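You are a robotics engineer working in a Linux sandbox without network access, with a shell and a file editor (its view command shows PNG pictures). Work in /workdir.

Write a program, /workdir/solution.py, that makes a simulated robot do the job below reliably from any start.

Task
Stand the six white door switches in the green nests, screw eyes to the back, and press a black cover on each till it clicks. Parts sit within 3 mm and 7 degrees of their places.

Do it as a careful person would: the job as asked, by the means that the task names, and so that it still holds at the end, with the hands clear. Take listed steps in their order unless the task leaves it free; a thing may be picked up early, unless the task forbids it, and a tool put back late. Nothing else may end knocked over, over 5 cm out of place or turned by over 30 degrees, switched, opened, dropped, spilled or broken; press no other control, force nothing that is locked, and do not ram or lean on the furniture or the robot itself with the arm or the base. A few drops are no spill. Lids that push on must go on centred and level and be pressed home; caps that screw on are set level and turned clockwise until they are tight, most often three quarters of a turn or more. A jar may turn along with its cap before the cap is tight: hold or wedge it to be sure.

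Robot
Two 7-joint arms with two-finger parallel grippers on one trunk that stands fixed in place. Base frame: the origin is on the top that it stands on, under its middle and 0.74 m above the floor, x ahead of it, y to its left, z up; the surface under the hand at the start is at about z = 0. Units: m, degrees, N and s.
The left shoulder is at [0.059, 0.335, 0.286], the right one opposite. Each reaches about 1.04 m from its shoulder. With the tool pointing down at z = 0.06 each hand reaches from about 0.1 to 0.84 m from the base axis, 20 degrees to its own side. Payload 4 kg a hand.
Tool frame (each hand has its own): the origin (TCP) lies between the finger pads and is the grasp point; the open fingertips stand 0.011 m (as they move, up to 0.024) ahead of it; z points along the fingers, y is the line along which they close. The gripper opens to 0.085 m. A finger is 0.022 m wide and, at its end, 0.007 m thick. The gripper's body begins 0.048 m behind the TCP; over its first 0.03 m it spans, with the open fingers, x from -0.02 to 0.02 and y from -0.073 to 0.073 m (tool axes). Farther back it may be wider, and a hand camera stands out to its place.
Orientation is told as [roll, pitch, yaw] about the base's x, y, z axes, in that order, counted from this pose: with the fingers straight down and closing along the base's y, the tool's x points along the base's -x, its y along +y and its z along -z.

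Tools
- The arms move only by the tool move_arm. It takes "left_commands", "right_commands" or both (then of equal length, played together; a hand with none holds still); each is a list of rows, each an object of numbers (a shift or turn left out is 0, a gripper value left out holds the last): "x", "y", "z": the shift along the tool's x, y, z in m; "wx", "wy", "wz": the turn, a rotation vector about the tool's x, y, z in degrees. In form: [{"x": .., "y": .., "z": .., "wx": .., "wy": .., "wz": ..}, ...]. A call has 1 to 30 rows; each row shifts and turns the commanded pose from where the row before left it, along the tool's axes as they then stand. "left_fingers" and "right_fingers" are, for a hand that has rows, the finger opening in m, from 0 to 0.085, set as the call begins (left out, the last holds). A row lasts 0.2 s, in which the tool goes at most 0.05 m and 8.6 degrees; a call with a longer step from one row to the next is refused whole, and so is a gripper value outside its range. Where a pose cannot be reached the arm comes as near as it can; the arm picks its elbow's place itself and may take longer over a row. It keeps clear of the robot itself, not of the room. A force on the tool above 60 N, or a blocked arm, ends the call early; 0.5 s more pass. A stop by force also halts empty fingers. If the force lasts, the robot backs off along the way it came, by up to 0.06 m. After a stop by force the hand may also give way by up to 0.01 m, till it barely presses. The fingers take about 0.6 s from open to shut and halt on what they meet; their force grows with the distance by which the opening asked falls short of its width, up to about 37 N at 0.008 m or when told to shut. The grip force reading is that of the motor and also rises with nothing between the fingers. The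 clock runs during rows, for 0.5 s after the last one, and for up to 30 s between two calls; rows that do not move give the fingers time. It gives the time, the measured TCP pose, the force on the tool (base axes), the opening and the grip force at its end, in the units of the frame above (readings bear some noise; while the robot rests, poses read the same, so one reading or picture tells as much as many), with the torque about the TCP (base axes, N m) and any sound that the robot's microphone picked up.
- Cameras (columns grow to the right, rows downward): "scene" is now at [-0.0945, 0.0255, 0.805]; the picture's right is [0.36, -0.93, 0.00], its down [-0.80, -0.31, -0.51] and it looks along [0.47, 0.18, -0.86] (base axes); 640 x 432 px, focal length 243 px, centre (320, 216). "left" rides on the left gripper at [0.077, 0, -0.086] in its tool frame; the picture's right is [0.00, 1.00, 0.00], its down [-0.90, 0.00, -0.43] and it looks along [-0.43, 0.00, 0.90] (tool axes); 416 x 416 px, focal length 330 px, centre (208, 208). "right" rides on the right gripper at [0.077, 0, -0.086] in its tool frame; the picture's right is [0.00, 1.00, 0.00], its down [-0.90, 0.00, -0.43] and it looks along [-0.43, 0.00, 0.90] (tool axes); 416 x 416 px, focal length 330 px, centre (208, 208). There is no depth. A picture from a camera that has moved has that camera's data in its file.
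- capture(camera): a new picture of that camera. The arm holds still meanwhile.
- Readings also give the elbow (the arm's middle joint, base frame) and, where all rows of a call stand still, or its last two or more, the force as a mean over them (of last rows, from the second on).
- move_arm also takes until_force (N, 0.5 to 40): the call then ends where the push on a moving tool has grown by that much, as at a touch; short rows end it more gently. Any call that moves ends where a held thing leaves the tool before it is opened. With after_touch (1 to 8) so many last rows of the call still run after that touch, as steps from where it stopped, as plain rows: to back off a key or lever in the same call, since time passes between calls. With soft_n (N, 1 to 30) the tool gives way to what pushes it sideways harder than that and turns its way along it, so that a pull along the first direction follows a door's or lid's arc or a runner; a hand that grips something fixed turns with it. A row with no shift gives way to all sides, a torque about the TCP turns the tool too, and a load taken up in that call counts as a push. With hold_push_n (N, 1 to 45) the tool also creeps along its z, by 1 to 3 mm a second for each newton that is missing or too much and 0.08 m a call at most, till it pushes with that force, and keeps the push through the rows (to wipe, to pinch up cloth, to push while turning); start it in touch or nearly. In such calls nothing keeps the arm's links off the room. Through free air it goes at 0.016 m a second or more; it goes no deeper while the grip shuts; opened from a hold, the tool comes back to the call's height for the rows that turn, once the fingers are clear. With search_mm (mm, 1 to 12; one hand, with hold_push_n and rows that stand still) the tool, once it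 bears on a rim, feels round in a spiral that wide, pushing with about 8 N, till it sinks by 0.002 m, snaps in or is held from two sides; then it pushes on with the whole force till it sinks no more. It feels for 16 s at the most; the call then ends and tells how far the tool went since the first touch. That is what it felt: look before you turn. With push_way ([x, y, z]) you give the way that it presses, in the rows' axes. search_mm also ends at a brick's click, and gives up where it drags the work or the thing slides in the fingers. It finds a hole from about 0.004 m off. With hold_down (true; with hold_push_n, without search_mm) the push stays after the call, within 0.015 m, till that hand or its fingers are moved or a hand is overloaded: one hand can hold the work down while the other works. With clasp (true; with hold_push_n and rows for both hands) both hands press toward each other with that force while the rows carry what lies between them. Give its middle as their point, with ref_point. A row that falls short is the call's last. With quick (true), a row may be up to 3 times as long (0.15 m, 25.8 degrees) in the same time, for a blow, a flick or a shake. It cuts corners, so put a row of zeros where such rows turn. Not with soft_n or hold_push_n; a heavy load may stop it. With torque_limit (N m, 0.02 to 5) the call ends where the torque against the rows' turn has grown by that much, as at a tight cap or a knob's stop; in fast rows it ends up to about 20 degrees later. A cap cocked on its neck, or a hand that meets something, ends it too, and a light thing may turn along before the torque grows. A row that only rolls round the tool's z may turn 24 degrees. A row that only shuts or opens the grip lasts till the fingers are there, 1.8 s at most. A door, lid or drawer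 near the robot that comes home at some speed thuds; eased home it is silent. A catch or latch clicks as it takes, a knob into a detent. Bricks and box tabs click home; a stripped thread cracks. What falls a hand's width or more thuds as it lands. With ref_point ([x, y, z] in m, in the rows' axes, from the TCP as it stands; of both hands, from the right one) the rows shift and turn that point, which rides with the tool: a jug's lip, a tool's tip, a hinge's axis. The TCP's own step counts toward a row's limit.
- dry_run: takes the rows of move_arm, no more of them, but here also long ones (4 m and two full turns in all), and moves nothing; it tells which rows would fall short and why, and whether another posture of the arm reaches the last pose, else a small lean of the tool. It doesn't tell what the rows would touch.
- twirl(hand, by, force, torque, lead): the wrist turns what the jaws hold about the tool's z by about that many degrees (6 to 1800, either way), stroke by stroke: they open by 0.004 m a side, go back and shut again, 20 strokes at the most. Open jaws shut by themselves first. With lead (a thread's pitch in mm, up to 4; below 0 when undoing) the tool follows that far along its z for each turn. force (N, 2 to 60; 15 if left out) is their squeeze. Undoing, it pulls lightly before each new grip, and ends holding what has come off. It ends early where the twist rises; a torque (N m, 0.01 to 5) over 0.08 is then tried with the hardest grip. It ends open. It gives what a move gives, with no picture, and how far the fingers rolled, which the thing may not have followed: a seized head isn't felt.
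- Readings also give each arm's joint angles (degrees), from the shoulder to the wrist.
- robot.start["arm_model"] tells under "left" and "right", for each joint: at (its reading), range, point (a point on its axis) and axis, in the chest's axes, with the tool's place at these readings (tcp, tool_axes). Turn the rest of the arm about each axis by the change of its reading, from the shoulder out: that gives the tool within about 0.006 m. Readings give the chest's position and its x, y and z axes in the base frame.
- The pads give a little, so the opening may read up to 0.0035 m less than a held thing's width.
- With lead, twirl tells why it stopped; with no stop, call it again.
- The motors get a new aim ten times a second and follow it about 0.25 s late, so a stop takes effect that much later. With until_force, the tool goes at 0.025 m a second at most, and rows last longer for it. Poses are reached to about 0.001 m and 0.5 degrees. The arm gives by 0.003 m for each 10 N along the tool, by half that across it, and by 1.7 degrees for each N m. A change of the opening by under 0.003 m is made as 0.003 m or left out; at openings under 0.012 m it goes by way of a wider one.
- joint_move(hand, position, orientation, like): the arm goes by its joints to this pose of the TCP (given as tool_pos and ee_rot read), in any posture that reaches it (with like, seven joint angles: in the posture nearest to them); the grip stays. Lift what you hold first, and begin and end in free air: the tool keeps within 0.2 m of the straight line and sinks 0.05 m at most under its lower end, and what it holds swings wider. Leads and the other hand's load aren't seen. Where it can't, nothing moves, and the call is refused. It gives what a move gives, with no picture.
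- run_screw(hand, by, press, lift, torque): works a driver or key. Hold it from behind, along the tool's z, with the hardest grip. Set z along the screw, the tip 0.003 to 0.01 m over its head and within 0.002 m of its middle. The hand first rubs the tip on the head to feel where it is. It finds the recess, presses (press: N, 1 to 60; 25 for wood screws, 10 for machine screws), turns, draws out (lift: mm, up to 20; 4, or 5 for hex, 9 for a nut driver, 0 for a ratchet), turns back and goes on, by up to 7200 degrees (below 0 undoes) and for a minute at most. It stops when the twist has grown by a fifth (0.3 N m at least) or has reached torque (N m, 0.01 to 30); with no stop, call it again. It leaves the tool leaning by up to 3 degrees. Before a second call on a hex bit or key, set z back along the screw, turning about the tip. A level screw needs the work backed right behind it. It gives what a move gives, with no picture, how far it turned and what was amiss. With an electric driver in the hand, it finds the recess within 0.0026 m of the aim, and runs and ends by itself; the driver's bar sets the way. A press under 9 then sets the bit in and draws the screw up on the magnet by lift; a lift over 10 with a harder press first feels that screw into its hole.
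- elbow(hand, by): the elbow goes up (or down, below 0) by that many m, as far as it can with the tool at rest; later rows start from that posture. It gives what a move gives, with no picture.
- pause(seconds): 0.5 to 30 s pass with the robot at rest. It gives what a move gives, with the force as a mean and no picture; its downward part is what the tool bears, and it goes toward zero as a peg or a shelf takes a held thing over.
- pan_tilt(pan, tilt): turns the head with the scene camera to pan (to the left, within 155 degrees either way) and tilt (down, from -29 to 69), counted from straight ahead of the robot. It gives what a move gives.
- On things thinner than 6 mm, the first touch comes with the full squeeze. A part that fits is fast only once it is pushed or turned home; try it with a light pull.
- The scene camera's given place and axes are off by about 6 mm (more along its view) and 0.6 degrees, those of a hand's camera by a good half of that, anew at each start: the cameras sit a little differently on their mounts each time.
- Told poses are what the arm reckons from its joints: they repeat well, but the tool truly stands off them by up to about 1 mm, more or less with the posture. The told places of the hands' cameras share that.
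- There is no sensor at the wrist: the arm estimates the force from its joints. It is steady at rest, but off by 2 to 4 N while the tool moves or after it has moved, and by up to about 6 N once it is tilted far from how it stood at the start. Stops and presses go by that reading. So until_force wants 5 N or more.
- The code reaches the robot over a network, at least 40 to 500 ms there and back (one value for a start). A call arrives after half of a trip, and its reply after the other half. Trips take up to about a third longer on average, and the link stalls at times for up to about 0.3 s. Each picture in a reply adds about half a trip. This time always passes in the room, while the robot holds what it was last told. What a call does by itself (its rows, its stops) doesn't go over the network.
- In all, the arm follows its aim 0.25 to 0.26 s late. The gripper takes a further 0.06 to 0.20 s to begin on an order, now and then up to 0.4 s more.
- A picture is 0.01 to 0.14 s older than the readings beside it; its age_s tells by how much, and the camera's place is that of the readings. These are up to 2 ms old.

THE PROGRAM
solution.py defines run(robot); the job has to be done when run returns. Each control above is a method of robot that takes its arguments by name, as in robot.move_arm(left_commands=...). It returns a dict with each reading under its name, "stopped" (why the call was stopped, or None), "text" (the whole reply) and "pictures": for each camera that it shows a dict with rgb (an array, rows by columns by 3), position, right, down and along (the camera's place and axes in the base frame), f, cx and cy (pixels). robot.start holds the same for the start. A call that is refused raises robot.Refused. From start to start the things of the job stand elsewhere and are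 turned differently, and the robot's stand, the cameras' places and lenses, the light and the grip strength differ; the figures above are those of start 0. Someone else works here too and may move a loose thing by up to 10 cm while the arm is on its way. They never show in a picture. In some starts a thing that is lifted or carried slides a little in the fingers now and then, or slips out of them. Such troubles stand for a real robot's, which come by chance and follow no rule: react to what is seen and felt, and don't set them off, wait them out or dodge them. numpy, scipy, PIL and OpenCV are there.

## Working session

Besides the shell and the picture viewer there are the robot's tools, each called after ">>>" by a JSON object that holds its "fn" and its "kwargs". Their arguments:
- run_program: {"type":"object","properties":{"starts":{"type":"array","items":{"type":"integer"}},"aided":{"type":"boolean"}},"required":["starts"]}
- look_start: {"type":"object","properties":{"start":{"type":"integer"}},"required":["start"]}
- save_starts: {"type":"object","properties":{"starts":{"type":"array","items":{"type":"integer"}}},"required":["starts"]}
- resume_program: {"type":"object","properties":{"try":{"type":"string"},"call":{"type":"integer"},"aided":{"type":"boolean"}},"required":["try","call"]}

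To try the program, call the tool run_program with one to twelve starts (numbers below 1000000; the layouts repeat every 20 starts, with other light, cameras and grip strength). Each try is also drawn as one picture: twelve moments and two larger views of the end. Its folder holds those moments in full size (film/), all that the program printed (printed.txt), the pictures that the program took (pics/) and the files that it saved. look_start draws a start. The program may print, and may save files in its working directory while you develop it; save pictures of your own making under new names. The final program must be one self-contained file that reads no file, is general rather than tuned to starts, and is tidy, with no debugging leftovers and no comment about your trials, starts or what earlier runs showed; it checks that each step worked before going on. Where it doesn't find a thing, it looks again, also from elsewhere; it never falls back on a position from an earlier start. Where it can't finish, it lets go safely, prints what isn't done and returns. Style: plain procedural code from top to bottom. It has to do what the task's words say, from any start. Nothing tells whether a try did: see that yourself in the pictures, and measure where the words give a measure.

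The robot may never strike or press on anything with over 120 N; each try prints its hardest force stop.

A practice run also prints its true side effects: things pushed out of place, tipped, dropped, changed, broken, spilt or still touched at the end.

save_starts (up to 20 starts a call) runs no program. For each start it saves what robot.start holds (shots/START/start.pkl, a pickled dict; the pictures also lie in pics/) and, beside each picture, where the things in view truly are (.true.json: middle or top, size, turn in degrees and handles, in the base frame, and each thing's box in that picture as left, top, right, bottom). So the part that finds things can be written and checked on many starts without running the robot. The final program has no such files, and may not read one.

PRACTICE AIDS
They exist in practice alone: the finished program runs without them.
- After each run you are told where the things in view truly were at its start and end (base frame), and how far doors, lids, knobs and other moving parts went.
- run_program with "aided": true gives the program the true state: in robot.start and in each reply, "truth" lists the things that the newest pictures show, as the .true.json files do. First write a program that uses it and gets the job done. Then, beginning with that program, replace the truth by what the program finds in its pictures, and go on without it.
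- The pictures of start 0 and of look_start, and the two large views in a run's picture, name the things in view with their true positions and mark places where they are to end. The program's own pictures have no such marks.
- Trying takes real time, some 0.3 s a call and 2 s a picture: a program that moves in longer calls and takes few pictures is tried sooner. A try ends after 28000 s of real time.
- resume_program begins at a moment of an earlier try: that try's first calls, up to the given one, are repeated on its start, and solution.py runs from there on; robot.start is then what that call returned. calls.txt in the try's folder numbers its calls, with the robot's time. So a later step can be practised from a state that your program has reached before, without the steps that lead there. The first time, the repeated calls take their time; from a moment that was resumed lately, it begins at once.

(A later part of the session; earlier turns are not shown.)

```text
truly, at the end (base frame, m): white door switch middle [0.289, 0.077, 0.024], turned 0.0 degrees; white door switch middle [0.289, 0.131, 0.024], turned 0.0 degrees; white door switch middle [0.362, 0.185, 0.024], turned 1.0 degrees; white door switch middle [0.289, 0.184, 0.024], turned 0.0 degrees; white door switch middle [0.363, 0.13, 0.024], turned 0.0 degrees; black switch cover middle [0.363, 0.13, 0.041], turned 0.0 degrees; black switch cover middle [0.289, 0.184, 0.041], turned 0.0 degrees; black switch cover middle [0.362, 0.185, 0.041], turned 1.0 degrees; black switch cover middle [0.289, 0.131, 0.041], turned 0.0 degrees; black switch cover middle [0.362, 0.076, 0.041], turned 0.0 degrees; black switch cover middle [0.289, 0.077, 0.041], turned 0.0 degrees; leaflet middle [0.537, -0.38, 0.133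], turned -90.0 degrees; leaflet middle [0.466, 0.76, 0.133], turned -90.0 degrees; yellow slider middle [0.388, -0.24, 0.008], turned -100.0 degrees; white terminal base middle [0.333, -0.265, 0.014], turned -82.0 degrees; black plunger middle [0.263, -0.283, 0.035], turned -90.0 degrees
truly, parts that move: fifth switch plunger slides from 0 (shut) to 8 (open) mm: 0 at the start, 0 to 0 on the way, 0 at the end; third switch plunger slides from 0 (shut) to 8 (open) mm: 0 at the start, 0 to 0 on the way, 0 at the end; sixth switch plunger slides from 0 (shut) to 8 (open) mm: 0 at the start, 0 to 0 on the way, 0 at the end; fourth switch plunger slides from 0 (shut) to 8 (open) mm: 0 at the start, 0 to 0 on the way, 0 at the end; first cover tip slides from 0 (shut) to 4 (open) mm: 0 at the start, 0 to 0 on the way, 0 at the end; fifth cover tip slides from 0 (shut) to 4 (open) mm: 0 at the start, 0 to 0 on the way, 0 at the end; third cover tip slides from 0 (shut) to 4 (open) mm: 0 at the start, 0 to 0 on the way, 0 at the end; sixth cover tip slides from 0 (shut) to 4 (open) mm: 0 at the start, 0 to 0 on the way, 0 at the end
6 of 6 switches stand in their nests, and 6 of 6 covers are pressed on.

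start 33: the program ran to its end; ended at 485 s after 335 calls; force stops 0; side effects: none; picture: runs/009_start33/film.png
truly, at the start (base frame, m): white door switch middle [0.242, -0.011, 0.008], turned 13.0 degrees; white door switch middle [0.242, -0.076, 0.008], turned 1.0 degrees; white door switch middle [0.322, -0.013, 0.008], turned -20.0 degrees; white door switch middle [0.322, -0.076, 0.008], turned -4.0 degrees; white door switch middle [0.402, -0.013, 0.008], turned -20.0 degrees; white door switch middle [0.402, -0.076, 0.008], turned 7.0 degrees; black switch cover middle [0.204, 0.113, 0.008], turned 19.0 degrees; black switch cover middle [0.347, 0.267, 0.008], turned -67.0 degrees; black switch cover middle [0.188, 0.294, 0.008], turned 157.0 degrees; black switch cover middle [0.32, 0.336, 0.008], turned -161.0 degrees; black switch cover middle [0.431, 0.329, 0.008], turned 148.0 degrees; black switch cover middle [0.407, 0.225, 0.008], turned 101.0 degrees; fifth switch plunger middle [0.405, -0.014, 0.031], slid to 0.0 (shut 0.0, open 0.008); third switch plunger middle [0.325, -0.014, 0.031], slid to 0.0 (shut 0.0, open 0.008); sixth switch plunger middle [0.406, -0.075, 0.031], slid to 0.0 (shut 0.0, open 0.008); fourth switch plunger middle [0.326, -0.076, 0.031], slid to 0.0 (shut 0.0, open 0.008)
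truly, at the end (base frame, m): white door switch middle [0.288, 0.076, 0.024], turned 0.0 degrees; white door switch middle [0.289, 0.13, 0.024], turned 0.0 degrees; white door switch middle [0.363, 0.184, 0.024], turned 0.0 degrees; white door switch middle [0.363, 0.13, 0.024], turned 0.0 degrees; white door switch middle [0.362, 0.076, 0.024], turned 0.0 degrees; black switch cover middle [0.289, 0.13, 0.041], turned 0.0 degrees; black switch cover middle [0.362, 0.076, 0.041], turned 0.0 degrees; black switch cover middle [0.289, 0.185, 0.041], turned 0.0 degrees; black switch cover middle [0.363, 0.13, 0.041], turned 0.0 degrees; black switch cover middle [0.363, 0.184, 0.041], turned 0.0 degrees; black switch cover middle [0.288, 0.076, 0.041], turned 0.0 degrees; leaflet middle [0.537, -0.38, 0.133], turned -90.0 degrees; leaflet middle [0.466, 0.76, 0.133], turned -90.0 degrees; yellow slider middle [0.388, -0.24, 0.008], turned -100.0 degrees; white terminal base middle [0.333, -0.265, 0.014], turned -82.0 degrees; black plunger middle [0.263, -0.283, 0.035], turned -90.0 degrees
truly, parts that move: fifth switch plunger slides from 0 (shut) to 8 (open) mm: 0 at the start, 0 to 0 on the way, 0 at the end; third switch plunger slides from 0 (shut) to 8 (open) mm: 0 at the start, 0 to 0 on the way, 0 at the end; sixth switch plunger slides from 0 (shut) to 8 (open) mm: 0 at the start, 0 to 7.6 on the way, 0 at the end; fourth switch plunger slides from 0 (shut) to 8 (open) mm: 0 at the start, 0 to 0 on the way, 0 at the end; fifth cover tip slides from 0 (shut) to 4 (open) mm: 0 at the start, 0 to 0 on the way, 0 at the end; fourth cover tip slides from 0 (shut) to 4 (open) mm: 0 at the start, 0 to 0 on the way, 0 at the end; second cover tip slides from 0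 (shut) to 4 (open) mm: 0 at the start, 0 to 0 on the way, 0 at the end; sixth cover tip slides from 0 (shut) to 4 (open) mm: 0 at the start, 0 to 0 on the way, 0 at the end
6 of 6 switches stand in their nests, and 6 of 6 covers are pressed on.

start 34: the program ran to its end; ended at 498 s after 355 calls; force stops 0; side effects: none; picture: runs/009_start34/film.png
truly, at the start (base frame, m): white door switch middle [0.242, -0.061, 0.008], turned 13.0 degrees; white door switch middle [0.242, -0.126, 0.008], turned 1.0 degrees; white door switch middle [0.322, -0.063, 0.008], turned -20.0 degrees; white door switch middle [0.322, -0.126, 0.008], turned -4.0 degrees; white door switch middle [0.402, -0.063, 0.008], turned -20.0 degrees; white door switch middle [0.402, -0.126, 0.008], turned 7.0 degrees; black switch cover middle [0.318, 0.255, 0.008], turned 121.0 degrees; black switch cover middle [0.185, 0.182, 0.008], turned -37.0 degrees; black switch cover middle [0.418, 0.181, 0.008], turned -65.0 degrees; black switch cover middle [0.404, 0.339, 0.008], turned 103.0 degrees; black switch cover middle [0.424, 0.107, 0.008], turned -91.0 degrees; black switch cover middle [0.188, 0.034, 0.008], turned -71.0 degrees; fifth switch plunger middle [0.405, -0.064, 0.031], slid to 0.0 (shut 0.0, open 0.008); third switch plunger middle [0.325, -0.064, 0.031], slid to 0.0 (shut 0.0, open 0.008); sixth switch plunger middle [0.406, -0.125, 0.031], slid to 0.0 (shut 0.0, open 0.008); fourth switch plunger middle [0.326, -0.126, 0.031], slid to 0.0 (shut 0.0, open 0.008)
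truly, at the end (base frame, m): white door switch middle [0.288, 0.027, 0.024], turned 0.0 degrees; white door switch middle [0.289, 0.134, 0.024], turned 0.0 degrees; white door switch middle [0.363, 0.027, 0.024], turned 0.0 degrees; white door switch middle [0.289, 0.08, 0.024], turned 0.0 degrees; white door switch middle [0.363, 0.134, 0.024], turned 0.0 degrees; white door switch middle [0.363, 0.079, 0.024], turned 0.0 degrees; black switch cover middle [0.363, 0.079, 0.041], turned 0.0 degrees; black switch cover middle [0.363, 0.027, 0.041], turned 0.0 degrees; black switch cover middle [0.416, 0.24, 0.008], turned -63.0 degrees; black switch cover middle [0.363, 0.134, 0.041], turned 0.0 degrees; black switch cover middle [0.289, 0.08, 0.041], turned 0.0 degrees; black switch cover middle [0.289, 0.134, 0.041], turned 0.0 degrees; leaflet middle [0.537, -0.43, 0.133], turned -90.0 degrees; leaflet middle [0.466, 0.71, 0.133], turned -90.0 degrees; yellow slider middle [0.388, -0.29, 0.008], turned -100.0 degrees; white terminal base middle [0.333, -0.315, 0.014], turned -82.0 degrees
truly, parts that move: fifth switch plunger slides from 0 (shut) to 8 (open) mm: 0 at the start, 0 to 7.8 on the way, 0 at the end; third switch plunger slides from 0 (shut) to 8 (open) mm: 0 at the start, 0 to 0 on the way, 0 at the end; sixth switch plunger slides from 0 (shut) to 8 (open) mm: 0 at the start, 0 to 0 on the way, 0 at the end; fourth switch plunger slides from 0 (shut) to 8 (open) mm: 0 at the start, 0 to 7.8 on the way, 0 at the end; fourth cover tip slides from 0 (shut) to 4 (open) mm: 0 at the start, 0 to 0 on the way, 0 at the end; third cover tip slides from 0 (shut) to 4 (open) mm: 0 at the start, 0 to 0 on the way, 0 at the end; fifth cover tip slides from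 0 (shut) to 4 (open) mm: 0 at the start, 0 to 0 on the way, 0 at the end; second cover tip slides from 0 (shut) to 4 (open) mm: 0 at the start, 0 to 0 on the way, 0 at the end
6 of 6 switches stand in their nests, and 5 of 6 covers are pressed on.

start 35: the program ran to its end; ended at 480 s after 342 calls; force stops 0; side effects: none; picture: runs/009_start35/film.png
truly, at the start (base frame, m): white door switch middle [0.242, -0.011, 0.008], turned 13.0 degrees; white door switch middle [0.242, -0.076, 0.008], turned 1.0 degrees; white door switch middle [0.322, -0.013, 0.008], turned -20.0 degrees; white door switch middle [0.322, -0.076, 0.008], turned -4.0 degrees; white door switch middle [0.402, -0.013, 0.008], turned -20.0 degrees; white door switch middle [0.402, -0.076, 0.008], turned 7.0 degrees; black switch cover middle [0.13, 0.251, 0.008], turned -178.0 degrees; black switch cover middle [0.272, 0.33, 0.008], turned -10.0 degrees; black switch cover middle [0.166, 0.089, 0.008], turned -120.0 degrees; black switch cover middle [0.427, 0.097, 0.008], turned -87.0 degrees; black switch cover middle [0.226, 0.25, 0.008], turned -157.0 degrees; black switch cover middle [0.165, 0.167, 0.008], turned -9.0 degrees; sixth switch plunger middle [0.406, -0.075, 0.031], slid to 0.0 (shut 0.0, open 0.008); fifth switch plunger middle [0.405, -0.014, 0.031], slid to 0.0 (shut 0.0, open 0.008); yellow slider middle [0.388, -0.24, 0.008], turned -100.0 degrees; leaflet middle [0.58, 0.137, 0.133], turned -86.0 degrees
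truly, at the end (base frame, m): white door switch middle [0.289, 0.077, 0.024], turned 0.0 degrees; white door switch middle [0.363, 0.184, 0.024], turned 0.0 degrees; white door switch middle [0.362, 0.129, 0.024], turned 0.0 degrees; white door switch middle [0.363, 0.076, 0.024], turned 0.0 degrees; black switch cover middle [0.363, 0.076, 0.041], turned 0.0 degrees; black switch cover middle [0.363, 0.184, 0.041], turned 0.0 degrees; black switch cover middle [0.288, 0.13, 0.041], turned 0.0 degrees; black switch cover middle [0.289, 0.077, 0.041], turned 0.0 degrees; black switch cover middle [0.362, 0.129, 0.041], turned 0.0 degrees; black switch cover middle [0.288, 0.184, 0.041], turned 0.0 degrees; leaflet middle [0.537, -0.38, 0.133], turned -90.0 degrees; leaflet middle [0.467, 0.76, 0.133], turned -90.0 degrees; yellow slider middle [0.388, -0.24, 0.008], turned -100.0 degrees; white terminal base middle [0.333, -0.265, 0.014], turned -82.0 degrees; black plunger middle [0.263, -0.283, 0.035], turned -90.0 degrees; steel spring middle [0.333, -0.205, 0.007], turned -90.0 degrees
truly, parts that move: sixth switch plunger slides from 0 (shut) to 8 (open) mm: 0 at the start, 0 to 0 on the way, 0 at the end; fifth switch plunger slides from 0 (shut) to 8 (open) mm: 0 at the start, 0 to 0 on the way, 0 at the end; second cover tip slides from 0 (shut) to 4 (open) mm: 0 at the start, 0 to 0 on the way, 0 at the end; fourth cover tip slides from 0 (shut) to 4 (open) mm: 0 at the start, 0 to 0 on the way, 0 at the end; sixth cover tip slides from 0 (shut) to 4 (open) mm: 0 at the start, 0 to 0 on the way, 0 at the end; third cover tip slides from 0 (shut) to 4 (open) mm: 0 at the start, 0 to 0 on the way, 0 at the end; first cover tip slides from 0 (shut) to 4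 (open) mm: 0 at the start, 0 to 0 on the way, 0 at the end; second switch plunger slides from 0 (shut) to 8 (open) mm: 0 at the start, 0 to 0 on the way, 0 at the end
6 of 6 switches stand in their nests, and 6 of 6 covers are pressed on.

start 16: the program ran to its end; ended at 452 s after 309 calls; force stops 0; side effects: none; picture: runs/009_start16/film.png
truly, at the start (base frame, m): white door switch middle [0.242, -0.061, 0.008], turned 13.0 degrees; white door switch middle [0.242, -0.126, 0.008], turned 1.0 degrees; white door switch middle [0.322, -0.063, 0.008], turned -20.0 degrees; white door switch middle [0.322, -0.126, 0.008], turned -4.0 degrees; white door switch middle [0.402, -0.063, 0.008], turned -20.0 degrees; white door switch middle [0.402, -0.126, 0.008], turned 7.0 degrees; black switch cover middle [0.087, 0.096, 0.008], turned -26.0 degrees; black switch cover middle [0.309, 0.291, 0.008], turned 25.0 degrees; black switch cover middle [0.174, 0.129, 0.008], turned 89.0 degrees; black switch cover middle [0.357, 0.345, 0.008], turned 177.0 degrees; black switch cover middle [0.359, 0.238, 0.008], turned 168.0 degrees; black switch cover middle [0.137, 0.217, 0.008], turned -163.0 degrees; fifth switch plunger middle [0.405, -0.064, 0.031], slid to 0.0 (shut 0.0, open 0.008); sixth switch plunger middle [0.406, -0.125, 0.031], slid to 0.0 (shut 0.0, open 0.008); leaflet middle [0.595, 0.054, 0.133], turned -83.0 degrees; steel spring middle [0.333, -0.255, 0.007], turned -90.0 degrees
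truly, at the end (base frame, m): white door switch middle [0.288, 0.134, 0.024], turned 0.0 degrees; white door switch middle [0.363, 0.026, 0.024], turned 0.0 degrees; white door switch middle [0.289, 0.08, 0.024], turned 0.0 degrees; white door switch middle [0.363, 0.134, 0.024], turned 0.0 degrees; white door switch middle [0.363, 0.08, 0.024], turned 0.0 degrees; black switch cover middle [0.289, 0.08, 0.041], turned 0.0 degrees; black switch cover middle [0.363, 0.08, 0.041], turned 0.0 degrees; black switch cover middle [0.288, 0.027, 0.041], turned 0.0 degrees; black switch cover middle [0.363, 0.134, 0.041], turned 0.0 degrees; black switch cover middle [0.363, 0.026, 0.041], turned 0.0 degrees; black switch cover middle [0.288, 0.134, 0.041], turned 0.0 degrees; leaflet middle [0.537, -0.43, 0.133], turned -90.0 degrees; leaflet middle [0.466, 0.71, 0.133], turned -90.0 degrees; yellow slider middle [0.388, -0.29, 0.008], turned -100.0 degrees; white terminal base middle [0.333, -0.315, 0.014], turned -82.0 degrees; black plunger middle [0.263, -0.333, 0.035], turned -90.0 degrees
truly, parts that move: fifth switch plunger slides from 0 (shut) to 8 (open) mm: 0 at the start, 0 to 0 on the way, 0 at the end; sixth switch plunger slides from 0 (shut) to 8 (open) mm: 0 at the start, 0 to 7.4 on the way, 0 at the end; fourth cover tip slides from 0 (shut) to 4 (open) mm: 0 at the start, 0 to 0 on the way, 0 at the end; fifth cover tip slides from 0 (shut) to 4 (open) mm: 0 at the start, 0 to 0 on the way, 0 at the end; third cover tip slides from 0 (shut) to 4 (open) mm: 0 at the start, 0 to 0 on the way, 0 at the end; first cover tip slides from 0 (shut) to 4 (open) mm: 0 at the start, 0 to 0 on the way, 0 at the end; sixth cover tip slides from 0 (shut) to 4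 (open) mm: 0 at the start, 0 to 0 on the way, 0 at the end; first switch plunger slides from 0 (shut) to 8 (open) mm: 0 at the start, 0 to 0 on the way, 0 at the end
6 of 6 switches stand in their nests, and 6 of 6 covers are pressed on.

start 17: the program ran to its end; ended at 566 s after 373 calls; force stops 0; side effects: none; picture: runs/009_start17/film.png
truly, at the start (base frame, m): white door switch middle [0.192, -0.011, 0.008], turned 13.0 degrees; white door switch middle [0.192, -0.076, 0.008], turned 1.0 degrees; white door switch middle [0.272, -0.013, 0.008], turned -20.0 degrees; white door switch middle [0.272, -0.076, 0.008], turned -4.0 degrees; white door switch middle [0.352, -0.013, 0.008], turned -20.0 degrees; white door switch middle [0.352, -0.076, 0.008], turned 7.0 degrees; black switch cover middle [0.159, 0.356, 0.008], turned -66.0 degrees; black switch cover middle [0.216, 0.261, 0.008], turned 136.0 degrees; black switch cover middle [0.129, 0.13, 0.008], turned -154.0 degrees; black switch cover middle [0.098, 0.206, 0.008], turned -7.0 degrees; black switch cover middle [0.321, 0.277, 0.008], turned -15.0 degrees; black switch cover middle [0.37, 0.413, 0.008], turned -131.0 degrees; leaflet middle [0.493, 0.073, 0.133], turned -90.0 degrees; fifth switch plunger middle [0.355, -0.014, 0.031], slid to 0.0 (shut 0.0, open 0.008); third switch plunger middle [0.275, -0.014, 0.031], slid to 0.0 (shut 0.0, open 0.008); sixth switch plunger middle [0.356, -0.075, 0.031], slid to 0.0 (shut 0.0, open 0.008)
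truly, at the end (base frame, m): white door switch middle [0.239, 0.184, 0.024], turned 0.0 degrees; white door switch middle [0.312, 0.131, 0.024], turned 0.0 degrees; white door switch middle [0.238, 0.13, 0.024], turned 0.0 degrees; white door switch middle [0.313, 0.077, 0.024], turned 0.0 degrees; white door switch middle [0.313, 0.184, 0.024], turned 0.0 degrees; black switch cover middle [0.239, 0.076, 0.041], turned 0.0 degrees; black switch cover middle [0.313, 0.077, 0.041], turned 0.0 degrees; black switch cover middle [0.238, 0.13, 0.041], turned 0.0 degrees; black switch cover middle [0.239, 0.184, 0.041], turned 0.0 degrees; black switch cover middle [0.312, 0.131, 0.041], turned 0.0 degrees; black switch cover middle [0.313, 0.184, 0.041], turned 0.0 degrees; leaflet middle [0.487, -0.38, 0.133], turned -90.0 degrees; leaflet middle [0.417, 0.76, 0.133], turned -90.0 degrees; yellow slider middle [0.338, -0.24, 0.008], turned -100.0 degrees; white terminal base middle [0.283, -0.265, 0.014], turned -82.0 degrees; black plunger middle [0.213, -0.283, 0.035], turned -90.0 degrees
truly, parts that move: fifth switch plunger slides from 0 (shut) to 8 (open) mm: 0 at the start, 0 to 0 on the way, 0 at the end; third switch plunger slides from 0 (shut) to 8 (open) mm: 0 at the start, 0 to 0 on the way, 0 at the end; sixth switch plunger slides from 0 (shut) to 8 (open) mm: 0 at the start, 0 to 7.7 on the way, 0 at the end; sixth cover tip slides from 0 (shut) to 4 (open) mm: 0 at the start, 0 to 0 on the way, 0 at the end; first cover tip slides from 0 (shut) to 4 (open) mm: 0 at the start, 0 to 0 on the way, 0 at the end; fifth cover tip slides from 0 (shut) to 4 (open) mm: 0 at the start, 0 to 0 on the way, 0 at the end; second cover tip slides from 0 (shut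) to 4 (open) mm: 0 at the start, 0 to 0 on the way, 0 at the end; third cover tip slides from 0 (shut) to 4 (open) mm: 0 at the start, 0 to 0 on the way, 0 at the end
6 of 6 switches stand in their nests, and 6 of 6 covers are pressed on.

start 18: the program ran to its end; ended at 488 s after 308 calls; force stops 0; side effects: none; picture: runs/009_start18/film.png
truly, at the start (base frame, m): white door switch middle [0.242, -0.011, 0.008], turned 13.0 degrees; white door switch middle [0.242, -0.076, 0.008], turned 1.0 degrees; white door switch middle [0.322, -0.013, 0.008], turned -20.0 degrees; white door switch middle [0.322, -0.076, 0.008], turned -4.0 degrees; white door switch middle [0.402, -0.013, 0.008], turned -20.0 degrees; white door switch middle [0.402, -0.076, 0.008], turned 7.0 degrees; black switch cover middle [0.173, 0.243, 0.008], turned -61.0 degrees; black switch cover middle [0.186, 0.056, 0.008], turned -35.0 degrees; black switch cover middle [0.157, 0.313, 0.008], turned -44.0 degrees; black switch cover middle [0.429, 0.391, 0.008], turned -19.0 degrees; black switch cover middle [0.213, 0.405, 0.008], turned 73.0 degrees; black switch cover middle [0.363, 0.331, 0.008], turned 172.0 degrees; leaflet middle [0.466, 0.76, 0.133], turned -90.0 degrees; fifth switch plunger middle [0.405, -0.014, 0.031], slid to 0.0 (shut 0.0, open 0.008); third switch plunger middle [0.325, -0.014, 0.031], slid to 0.0 (shut 0.0, open 0.008); fourth cover tip middle [0.416, 0.396, 0.018], slid to 0.0 (shut 0.0, open 0.004)
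truly, at the end (base frame, m): white door switch middle [0.289, 0.076, 0.024], turned 0.0 degrees; white door switch middle [0.289, 0.13, 0.024], turned 0.0 degrees; white door switch middle [0.363, 0.184, 0.024], turned 0.0 degrees; white door switch middle [0.363, 0.131, 0.024], turned 0.0 degrees; white door switch middle [0.363, 0.077, 0.024], turned 0.0 degrees; black switch cover middle [0.289, 0.13, 0.041], turned 0.0 degrees; black switch cover middle [0.289, 0.076, 0.041], turned 0.0 degrees; black switch cover middle [0.289, 0.185, 0.041], turned 0.0 degrees; black switch cover middle [0.363, 0.184, 0.041], turned 0.0 degrees; black switch cover middle [0.363, 0.131, 0.041], turned 0.0 degrees; black switch cover middle [0.363, 0.077, 0.041], turned 0.0 degrees; leaflet middle [0.537, -0.38, 0.133], turned -90.0 degrees; leaflet middle [0.466, 0.76, 0.133], turned -90.0 degrees; yellow slider middle [0.388, -0.24, 0.008], turned -100.0 degrees; white terminal base middle [0.333, -0.265, 0.014], turned -82.0 degrees; black plunger middle [0.263, -0.283, 0.035], turned -90.0 degrees
truly, parts that move: fifth switch plunger slides from 0 (shut) to 8 (open) mm: 0 at the start, 0 to 5.8 on the way, 0 at the end; third switch plunger slides from 0 (shut) to 8 (open) mm: 0 at the start, 0 to 0 on the way, 0 at the end; fourth cover tip slides from 0 (shut) to 4 (open) mm: 0 at the start, 0 to 0 on the way, 0 at the end; fifth cover tip slides from 0 (shut) to 4 (open) mm: 0 at the start, 0 to 0 on the way, 0 at the end; sixth cover tip slides from 0 (shut) to 4 (open) mm: 0 at the start, 0 to 0 on the way, 0 at the end; second cover tip slides from 0 (shut) to 4 (open) mm: 0 at the start, 0 to 0 on the way, 0 at the end; first cover tip slides from 0 (shut) to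 4 (open) mm: 0 at the start, 0 to 0 on the way, 0 at the end; second switch plunger slides from 0 (shut) to 8 (open) mm: 0 at the start, 0 to 7.2 on the way, 0 at the end
6 of 6 switches stand in their nests, and 6 of 6 covers are pressed on.

start 19: the program ran to its end; ended at 483 s after 378 calls; force stops 0; side effects: none; picture: runs/009_start19/film.png
truly, at the start (base frame, m): white door switch middle [0.242, -0.011, 0.008], turned 13.0 degrees; white door switch middle [0.242, -0.076, 0.008], turned 1.0 degrees; white door switch middle [0.322, -0.013, 0.008], turned -20.0 degrees; white door switch middle [0.322, -0.076, 0.008], turned -4.0 degrees; white door switch middle [0.402, -0.013, 0.008], turned -20.0 degrees; white door switch middle [0.402, -0.076, 0.008], turned 7.0 degrees; black switch cover middle [0.431, 0.25, 0.008], turned -156.0 degrees; black switch cover middle [0.351, 0.309, 0.008], turned 1.0 degrees; black switch cover middle [0.239, 0.246, 0.008], turned -20.0 degrees; black switch cover middle [0.357, 0.396, 0.008], turned 17.0 degrees; black switch cover middle [0.109, 0.226, 0.008], turned -103.0 degrees; black switch cover middle [0.521, 0.372, 0.008], turned 92.0 degrees; fifth switch plunger middle [0.405, -0.014, 0.031], slid to 0.0 (shut 0.0, open 0.008); third switch plunger middle [0.325, -0.014, 0.031], slid to 0.0 (shut 0.0, open 0.008); sixth switch plunger middle [0.406, -0.075, 0.031], slid to 0.0 (shut 0.0, open 0.008); fourth switch plunger middle [0.326, -0.076, 0.031], slid to 0.0 (shut 0.0, open 0.008)
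truly, at the end (base frame, m): white door switch middle [0.289, 0.13, 0.024], turned 0.0 degrees; white door switch middle [0.288, 0.185, 0.024], turned 0.0 degrees; white door switch middle [0.363, 0.075, 0.024], turned -2.0 degrees; black switch cover middle [0.288, 0.13, 0.041], turned 0.0 degrees; black switch cover middle [0.363, 0.075, 0.041], turned -2.0 degrees; black switch cover middle [0.288, 0.184, 0.041], turned 0.0 degrees; black switch cover middle [0.363, 0.13, 0.041], turned 0.0 degrees; black switch cover middle [0.288, 0.076, 0.041], turned 0.0 degrees; black switch cover middle [0.363, 0.184, 0.041], turned 0.0 degrees; leaflet middle [0.537, -0.38, 0.133], turned -90.0 degrees; leaflet middle [0.466, 0.76, 0.133], turned -90.0 degrees; yellow slider middle [0.388, -0.24, 0.008], turned -100.0 degrees; white terminal base middle [0.333, -0.265, 0.014], turned -82.0 degrees; black plunger middle [0.263, -0.283, 0.035], turned -90.0 degrees; steel spring middle [0.333, -0.205, 0.007], turned -90.0 degrees; grey returnable box middle [0.214, 0.754, 0.02], turned -90.0 degrees
truly, parts that move: fifth switch plunger slides from 0 (shut) to 8 (open) mm: 0 at the start, 0 to 7.6 on the way, 0 at the end; third switch plunger slides from 0 (shut) to 8 (open) mm: 0 at the start, 0 to 0 on the way, 0 at the end; sixth switch plunger slides from 0 (shut) to 8 (open) mm: 0 at the start, 0 to 0 on the way, 0 at the end; fourth switch plunger slides from 0 (shut) to 8 (open) mm: 0 at the start, 0 to 0 on the way, 0 at the end; fourth cover tip slides from 0 (shut) to 4 (open) mm: 0 at the start, 0 to 0 on the way, 0 at the end; second cover tip slides from 0 (shut) to 4 (open) mm: 0 at the start, 0 to 0 on the way, 0 at the end; first cover tip slides from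 0 (shut) to 4 (open) mm: 0 at the start, 0 to 0 on the way, 0 at the end; sixth cover tip slides from 0 (shut) to 4 (open) mm: 0 at the start, 0 to 0 on the way, 0 at the end
6 of 6 switches stand in their nests, and 6 of 6 covers are pressed on.

start 21: the program ran to its end; ended at 391 s after 303 calls; force stops 0; side effects: none; picture: runs/009_start21/film.png
truly, at the start (base frame, m): white door switch middle [0.242, -0.011, 0.008], turned 13.0 degrees; white door switch middle [0.242, -0.076, 0.008], turned 1.0 degrees; white door switch middle [0.322, -0.013, 0.008], turned -20.0 degrees; white door switch middle [0.322, -0.076, 0.008], turned -4.0 degrees; white door switch middle [0.402, -0.013, 0.008], turned -20.0 degrees; white door switch middle [0.402, -0.076, 0.008], turned 7.0 degrees; black switch cover middle [0.275, 0.261, 0.008], turned -97.0 degrees; black switch cover middle [0.32, 0.405, 0.008], turned 114.0 degrees; black switch cover middle [0.206, 0.057, 0.008], turned 179.0 degrees; black switch cover middle [0.346, 0.25, 0.008], turned 107.0 degrees; black switch cover middle [0.458, 0.373, 0.008], turned -164.0 degrees; black switch cover middle [0.177, 0.183, 0.008], turned -77.0 degrees; fifth switch plunger middle [0.405, -0.014, 0.031], slid to 0.0 (shut 0.0, open 0.008); third switch plunger middle [0.325, -0.014, 0.031], slid to 0.0 (shut 0.0, open 0.008); fifth cover tip middle [0.472, 0.377, 0.018], slid to 0.0 (shut 0.0, open 0.004); sixth switch plunger middle [0.406, -0.075, 0.031], slid to 0.0 (shut 0.0, open 0.008)
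truly, at the end (base frame, m): white door switch middle [0.288, 0.076, 0.024], turned 0.0 degrees; white door switch middle [0.288, 0.13, 0.024], turned 0.0 degrees; white door switch middle [0.363, 0.184, 0.024], turned 0.0 degrees; white door switch middle [0.362, 0.13, 0.024], turned 0.0 degrees; white door switch middle [0.363, 0.077, 0.024], turned 0.0 degrees; black switch cover middle [0.289, 0.185, 0.041], turned 0.0 degrees; black switch cover middle [0.362, 0.13, 0.041], turned 0.0 degrees; black switch cover middle [0.288, 0.076, 0.041], turned 0.0 degrees; black switch cover middle [0.362, 0.077, 0.041], turned 0.0 degrees; black switch cover middle [0.363, 0.184, 0.041], turned 0.0 degrees; black switch cover middle [0.288, 0.13, 0.041], turned 0.0 degrees; leaflet middle [0.537, -0.38, 0.133], turned -90.0 degrees; leaflet middle [0.466, 0.76, 0.133], turned -90.0 degrees; yellow slider middle [0.388, -0.24, 0.008], turned -100.0 degrees; white terminal base middle [0.333, -0.265, 0.014], turned -82.0 degrees; black plunger middle [0.263, -0.283, 0.035], turned -90.0 degrees
truly, parts that move: fifth switch plunger slides from 0 (shut) to 8 (open) mm: 0 at the start, 0 to 0 on the way, 0 at the end; third switch plunger slides from 0 (shut) to 8 (open) mm: 0 at the start, 0 to 0 on the way, 0 at the end; fifth cover tip slides from 0 (shut) to 4 (open) mm: 0 at the start, 0 to 0 on the way, 0 at the end; sixth switch plunger slides from 0 (shut) to 8 (open) mm: 0 at the start, 0 to 0 on the way, 0 at the end; second cover tip slides from 0 (shut) to 4 (open) mm: 0 at the start, 0 to 0 on the way, 0 at the end; fourth cover tip slides from 0 (shut) to 4 (open) mm: 0 at the start, 0 to 0 on the way, 0 at the end; sixth cover tip slides from 0 (shut) to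 4 (open) mm: 0 at the start, 0 to 0 on the way, 0 at the end; third cover tip slides from 0 (shut) to 4 (open) mm: 0 at the start, 0 to 0 on the way, 0 at the end
6 of 6 switches stand in their nests, and 6 of 6 covers are pressed on.
```

```bash
cd /workdir && ls && wc -l src/*.py && grep -v " see \| unknown " runs/009_start34/log.txt | tail -60
```

```text
build.py
geo.py
hm.py
lib0.py
pics
rp.py
runs
sf2.py
sf3.py
sf4.py
sf5.py
sf6.py
shapefit.py
shapes.py
sheet.py
shots
solution.py
src
src_008
start0
sub.py
t1.py
t_cal.py
t_ds.py
t_hand.py
t_hand2.py
t_hand3.py
t_plan.py
t_rec.py
t_state.py
t_stock.py
tri.py
v
zoom.py
  259 src/1_shapes.py
  411 src/2_vision.py
  190 src/3_moves.py
  297 src/4_job.py
   79 src/5_debug.py
 1236 total
180  338/ 33   grip 22.4 36.9 err (0.2 -0.2 -1.2)
185  352/ 34   in hand [0.65 (0.1 0.1 -0.1 -0 -0 -0.1)] [0.72 (1 0 -1.7 0 -0 -0.3)] 
185  352/ 34   refit fixture 0.91 <317.3 80.0 0.4|0.1 -0.3 0.1>
189  361/ 34     move left 5 {} <360.0 80.0 54.1|180.0 0.3 -180.0> err (0.6 -0.4 5.2) 0.2 F [-3.5 2.2 13.9] w 22.4 None 
189  361/ 34   press 6 (0.6 -0.4 1.2) [-3.5 2.2 13.9] 
190  363/ 34     move left 2 {} <360.0 80.0 51.1|180.0 0.3 -180.0> err (0.8 -0.7 8.1) 0.2 F [-4.5 2.2 20.4] w 22.4 None 
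190  363/ 34   press 9 (0.8 -0.7 1.1) [-4.5 2.2 20.4] 
191  365/ 34     move left 2 {} <360.0 80.0 48.1|180.0 0.3 -180.0> err (0.3 -0.5 10) 0.3 F [-5.7 3.3 25.8] w 22.4 None snap
191  365/ 34   press 12 (0.3 -0.5 -0) [-5.7 3.3 25.8] snap
195  370/ 34   refit fixture 0.83 <317.1 80.1 0.5|0.0 -0.3 0.1>
195  370/ 34   in nest cover 1 0.73 (0.14 -0.67 0.45 -0.4 0.1 -0.56)
199  378/ 34 PLAN cover right nest 2 part <186.0 182.4 0.1|0.1 0.0 -37.2> tool <183.6 184.2 26.0|179.9 -0.0 142.8> to <360.2 26.1 59.6|180.0 0.3 -179.9> 22.4 37
206  389/ 34   grip 22.4 36.7 err (-0.6 -0.2 0.4)
211  400/ 35   in hand [0.67 (0.1 0.1 0.1 -0.1 0.2 0.2)] [0.7 (1.2 0.1 -1.5 -0 1.5 -0)] 
211  400/ 35   refit fixture 0.89 <316.9 80.1 0.3|0.1 -0.3 0.1>
215  407/ 35     move right 4 {} <359.6 26.0 55.8|180.0 0.5 -179.8> err (0.2 0.7 5.1) 0.2 F [-1.1 -2.5 11.7] w 22.4 None 
215  407/ 35   press 6 (0.2 0.7 1.1) [-1.1 -2.5 11.7] 
216  409/ 35     move right 3 {} <359.6 26.0 52.8|180.0 0.5 -179.8> err (0.5 1 8) 0.2 F [-0.8 -2.5 17.2] w 22.4 None 
216  409/ 35   press 9 (0.5 1 1) [-0.8 -2.5 17.2] 
217  411/ 35     move right 3 {} <359.6 26.0 49.8|180.0 0.5 -179.8> err (0.7 0.8 10.1) 0.1 F [-1.9 -2.8 20.2] w 22.4 None snap
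217  411/ 35   press 12 (0.7 0.8 0.1) [-1.9 -2.8 20.2] snap
221  416/ 35   refit fixture 0.85 <317.1 80.2 0.4|0.1 -0.3 0.1>
221  416/ 36   in nest cover 2 0.75 (-0.13 0.72 0.09 0.56 -0.27 -0.03)
222  416/ 36 PLAN cover right nest 3 part <189.1 35.0 0.1|-0.4 -0.0 -70.8> tool <188.3 37.9 26.0|-179.6 0.0 109.2> to <286.0 134.0 59.2|179.9 0.3 -179.9> 22.4 37
228  423/ 36   grip 22.4 36.6 err (0.2 0 -0.2)
233  434/ 37   in hand [0.69 (-0.1 0.1 -0.3 0.1 -0.2 0.1)] [0.72 (0.7 0.1 -1.5 0 0.3 0.1)] 
233  434/ 37   refit fixture 0.84 <316.8 80.4 0.9|0.1 -0.3 0.1>
237  441/ 37     move right 5 {} <285.8 134.1 55.2|179.8 0.1 -179.8> err (0.3 0.5 5.1) 0.2 F [0.6 0.1 10.7] w 22.4 None 
237  441/ 37   press 6 (0.3 0.5 1.1) [0.6 0.1 10.7] 
238  444/ 37     move right 2 {} <285.8 134.1 52.2|179.8 0.1 -179.8> err (0.5 0.7 7.9) 0.1 F [-0.2 -0.3 15.9] w 22.4 None 
238  444/ 37   press 9 (0.5 0.7 0.9) [-0.2 -0.3 15.9] 
239  445/ 37     move right 2 {} <285.8 134.1 49.2|179.8 0.1 -179.8> err (0.6 0.6 9.8) 0.2 F [0.7 -2.3 20.3] w 22.4 None snap
239  445/ 37   press 12 (0.6 0.6 -0.2) [0.7 -2.3 20.3] snap
243  450/ 37   refit fixture 0.83 <317.0 80.4 0.7|0.1 -0.2 0.1>
243  450/ 37   in nest cover 3 0.74 (-0.11 0.12 1.13 0.58 -0.51 -0.26)
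244  451/ 38 PLAN cover right nest None part <424.2 108.4 0.1|-0.1 -0.3 -90.9> tool <424.2 108.5 23.0|-179.7 0.0 179.1> to <199.0 80.2 24.9|-180.0 0.1 -90.0> 49.5 64
251  460/ 38   grip 49.6 37.0 err (0.7 -0.1 0.5)
271  501/ 39 PLAN cover right nest 4 part <200.5 80.7 0.6|0.1 -0.2 0.4> tool <197.4 80.6 26.4|179.9 0.2 -179.6> to <286.0 80.3 59.5|179.9 0.2 -179.9> 22.4 37
278  509/ 39   grip 22.4 36.9 err (0.1 -0.1 -0.1)
283  516/ 40   in hand [0.69 (0 0.1 -0.2 -0.1 -0 0.1)] [0.72 (0.5 0 -0.9 -0 0.4 0.2)] 
283  516/ 40   refit fixture 0.79 <316.8 80.4 0.8|0.0 -0.2 0.1>
286  523/ 40     move right 5 {'until_force': 8} <286.0 80.2 61.3|-180.0 0.2 -179.8> err (0.4 0.7 1.9) 0.2 F [0.8 1.9 5.9] w 22.4 None click
287  526/ 40     move right 4 {} <286.0 80.2 55.3|-180.0 0.2 -179.8> err (0.2 1.2 5.7) 0.3 F [0.1 0.3 10.9] w 22.4 None 
287  526/ 40   press 6 (0.2 1.2 1.7) [0.1 0.3 10.9] click
288  529/ 40     move right 3 {} <286.0 80.2 52.3|-180.0 0.2 -179.8> err (0.3 1.4 8.4) 0.3 F [0.4 -1.3 16.5] w 22.4 None 
288  529/ 40   press 9 (0.3 1.4 1.4) [0.4 -1.3 16.5] click
289  530/ 40     move right 2 {} <286.0 80.2 49.3|-180.0 0.2 -179.8> err (0.2 0.7 10.5) 0.3 F [-0.3 -3.7 21.9] w 22.4 None snap
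289  530/ 40   press 12 (0.2 0.7 0.5) [-0.3 -3.7 21.9] clicksnap
293  536/ 40   refit fixture 0.82 <316.7 80.3 0.7|0.0 -0.2 0.1>
293  536/ 40   in nest cover 4 0.75 (0.26 -0.24 0.83 -0.92 -0.02 0.34)
293  536/ 40 NO PLAN []
295  542/ 40     move right 27 {} <440.0 -330.0 340.0|180.0 0.0 -0.0> err (0.3 -0.5 -1.4) 0.5 F [-0.1 1.8 0.3] w 37.6 None 
310  565/ 41     move right 30 {} <104.7 135.0 326.4|-178.8 -9.6 -156.9> err (-2.8 -2.3 -1.2) 0.4 F [-0.3 2.1 1.4] w 37.6 None 
311  566/ 41     move right 2 {} <80.9 141.7 325.9|180.0 -10.0 -150.0> err (-2.5 -1.7 -1.8) 0.5 F [1.3 1.5 -0.1] w 37.6 None 
317  577/ 41     move right 2 {} <440.0 -330.0 340.0|180.0 0.0 -0.0> err (-0.3 -0.9 -1.3) 0.3 F [1.5 0.5 0.2] w 84.8 None 
325  602/ 49 NO PLAN [<418.1 229.4 15.0|179.9 17.9 107.9>]
343  645/ 50     move right 2 {} <440.0 -330.0 340.0|180.0 0.0 -0.0> err (0.2 1.4 -0.8) 0.2 F [2.5 1.7 0.8] w 84.8 None 
346  653/ 50     move left 30 {} <253.9 -18.4 328.2|174.4 -6.2 -168.0> err (-2.3 0.4 -0.4) 0.4 F [-2.7 1.3 0.3] w 84.8 None 
347  655/ 50     move left 7 {} <110.9 -81.7 325.9|180.0 -10.0 150.0> err (-2.1 1.6 0.4) 0.3 F [-0.1 0.9 -0.9] w 84.8 None 
354  682/ 58     move left 24 {} <351.1 574.3 340.0|180.0 0.0 40.0> err (0.5 -1 1.9) 0.2 F [-2.4 0.1 0.5] w 84.8 None 
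```

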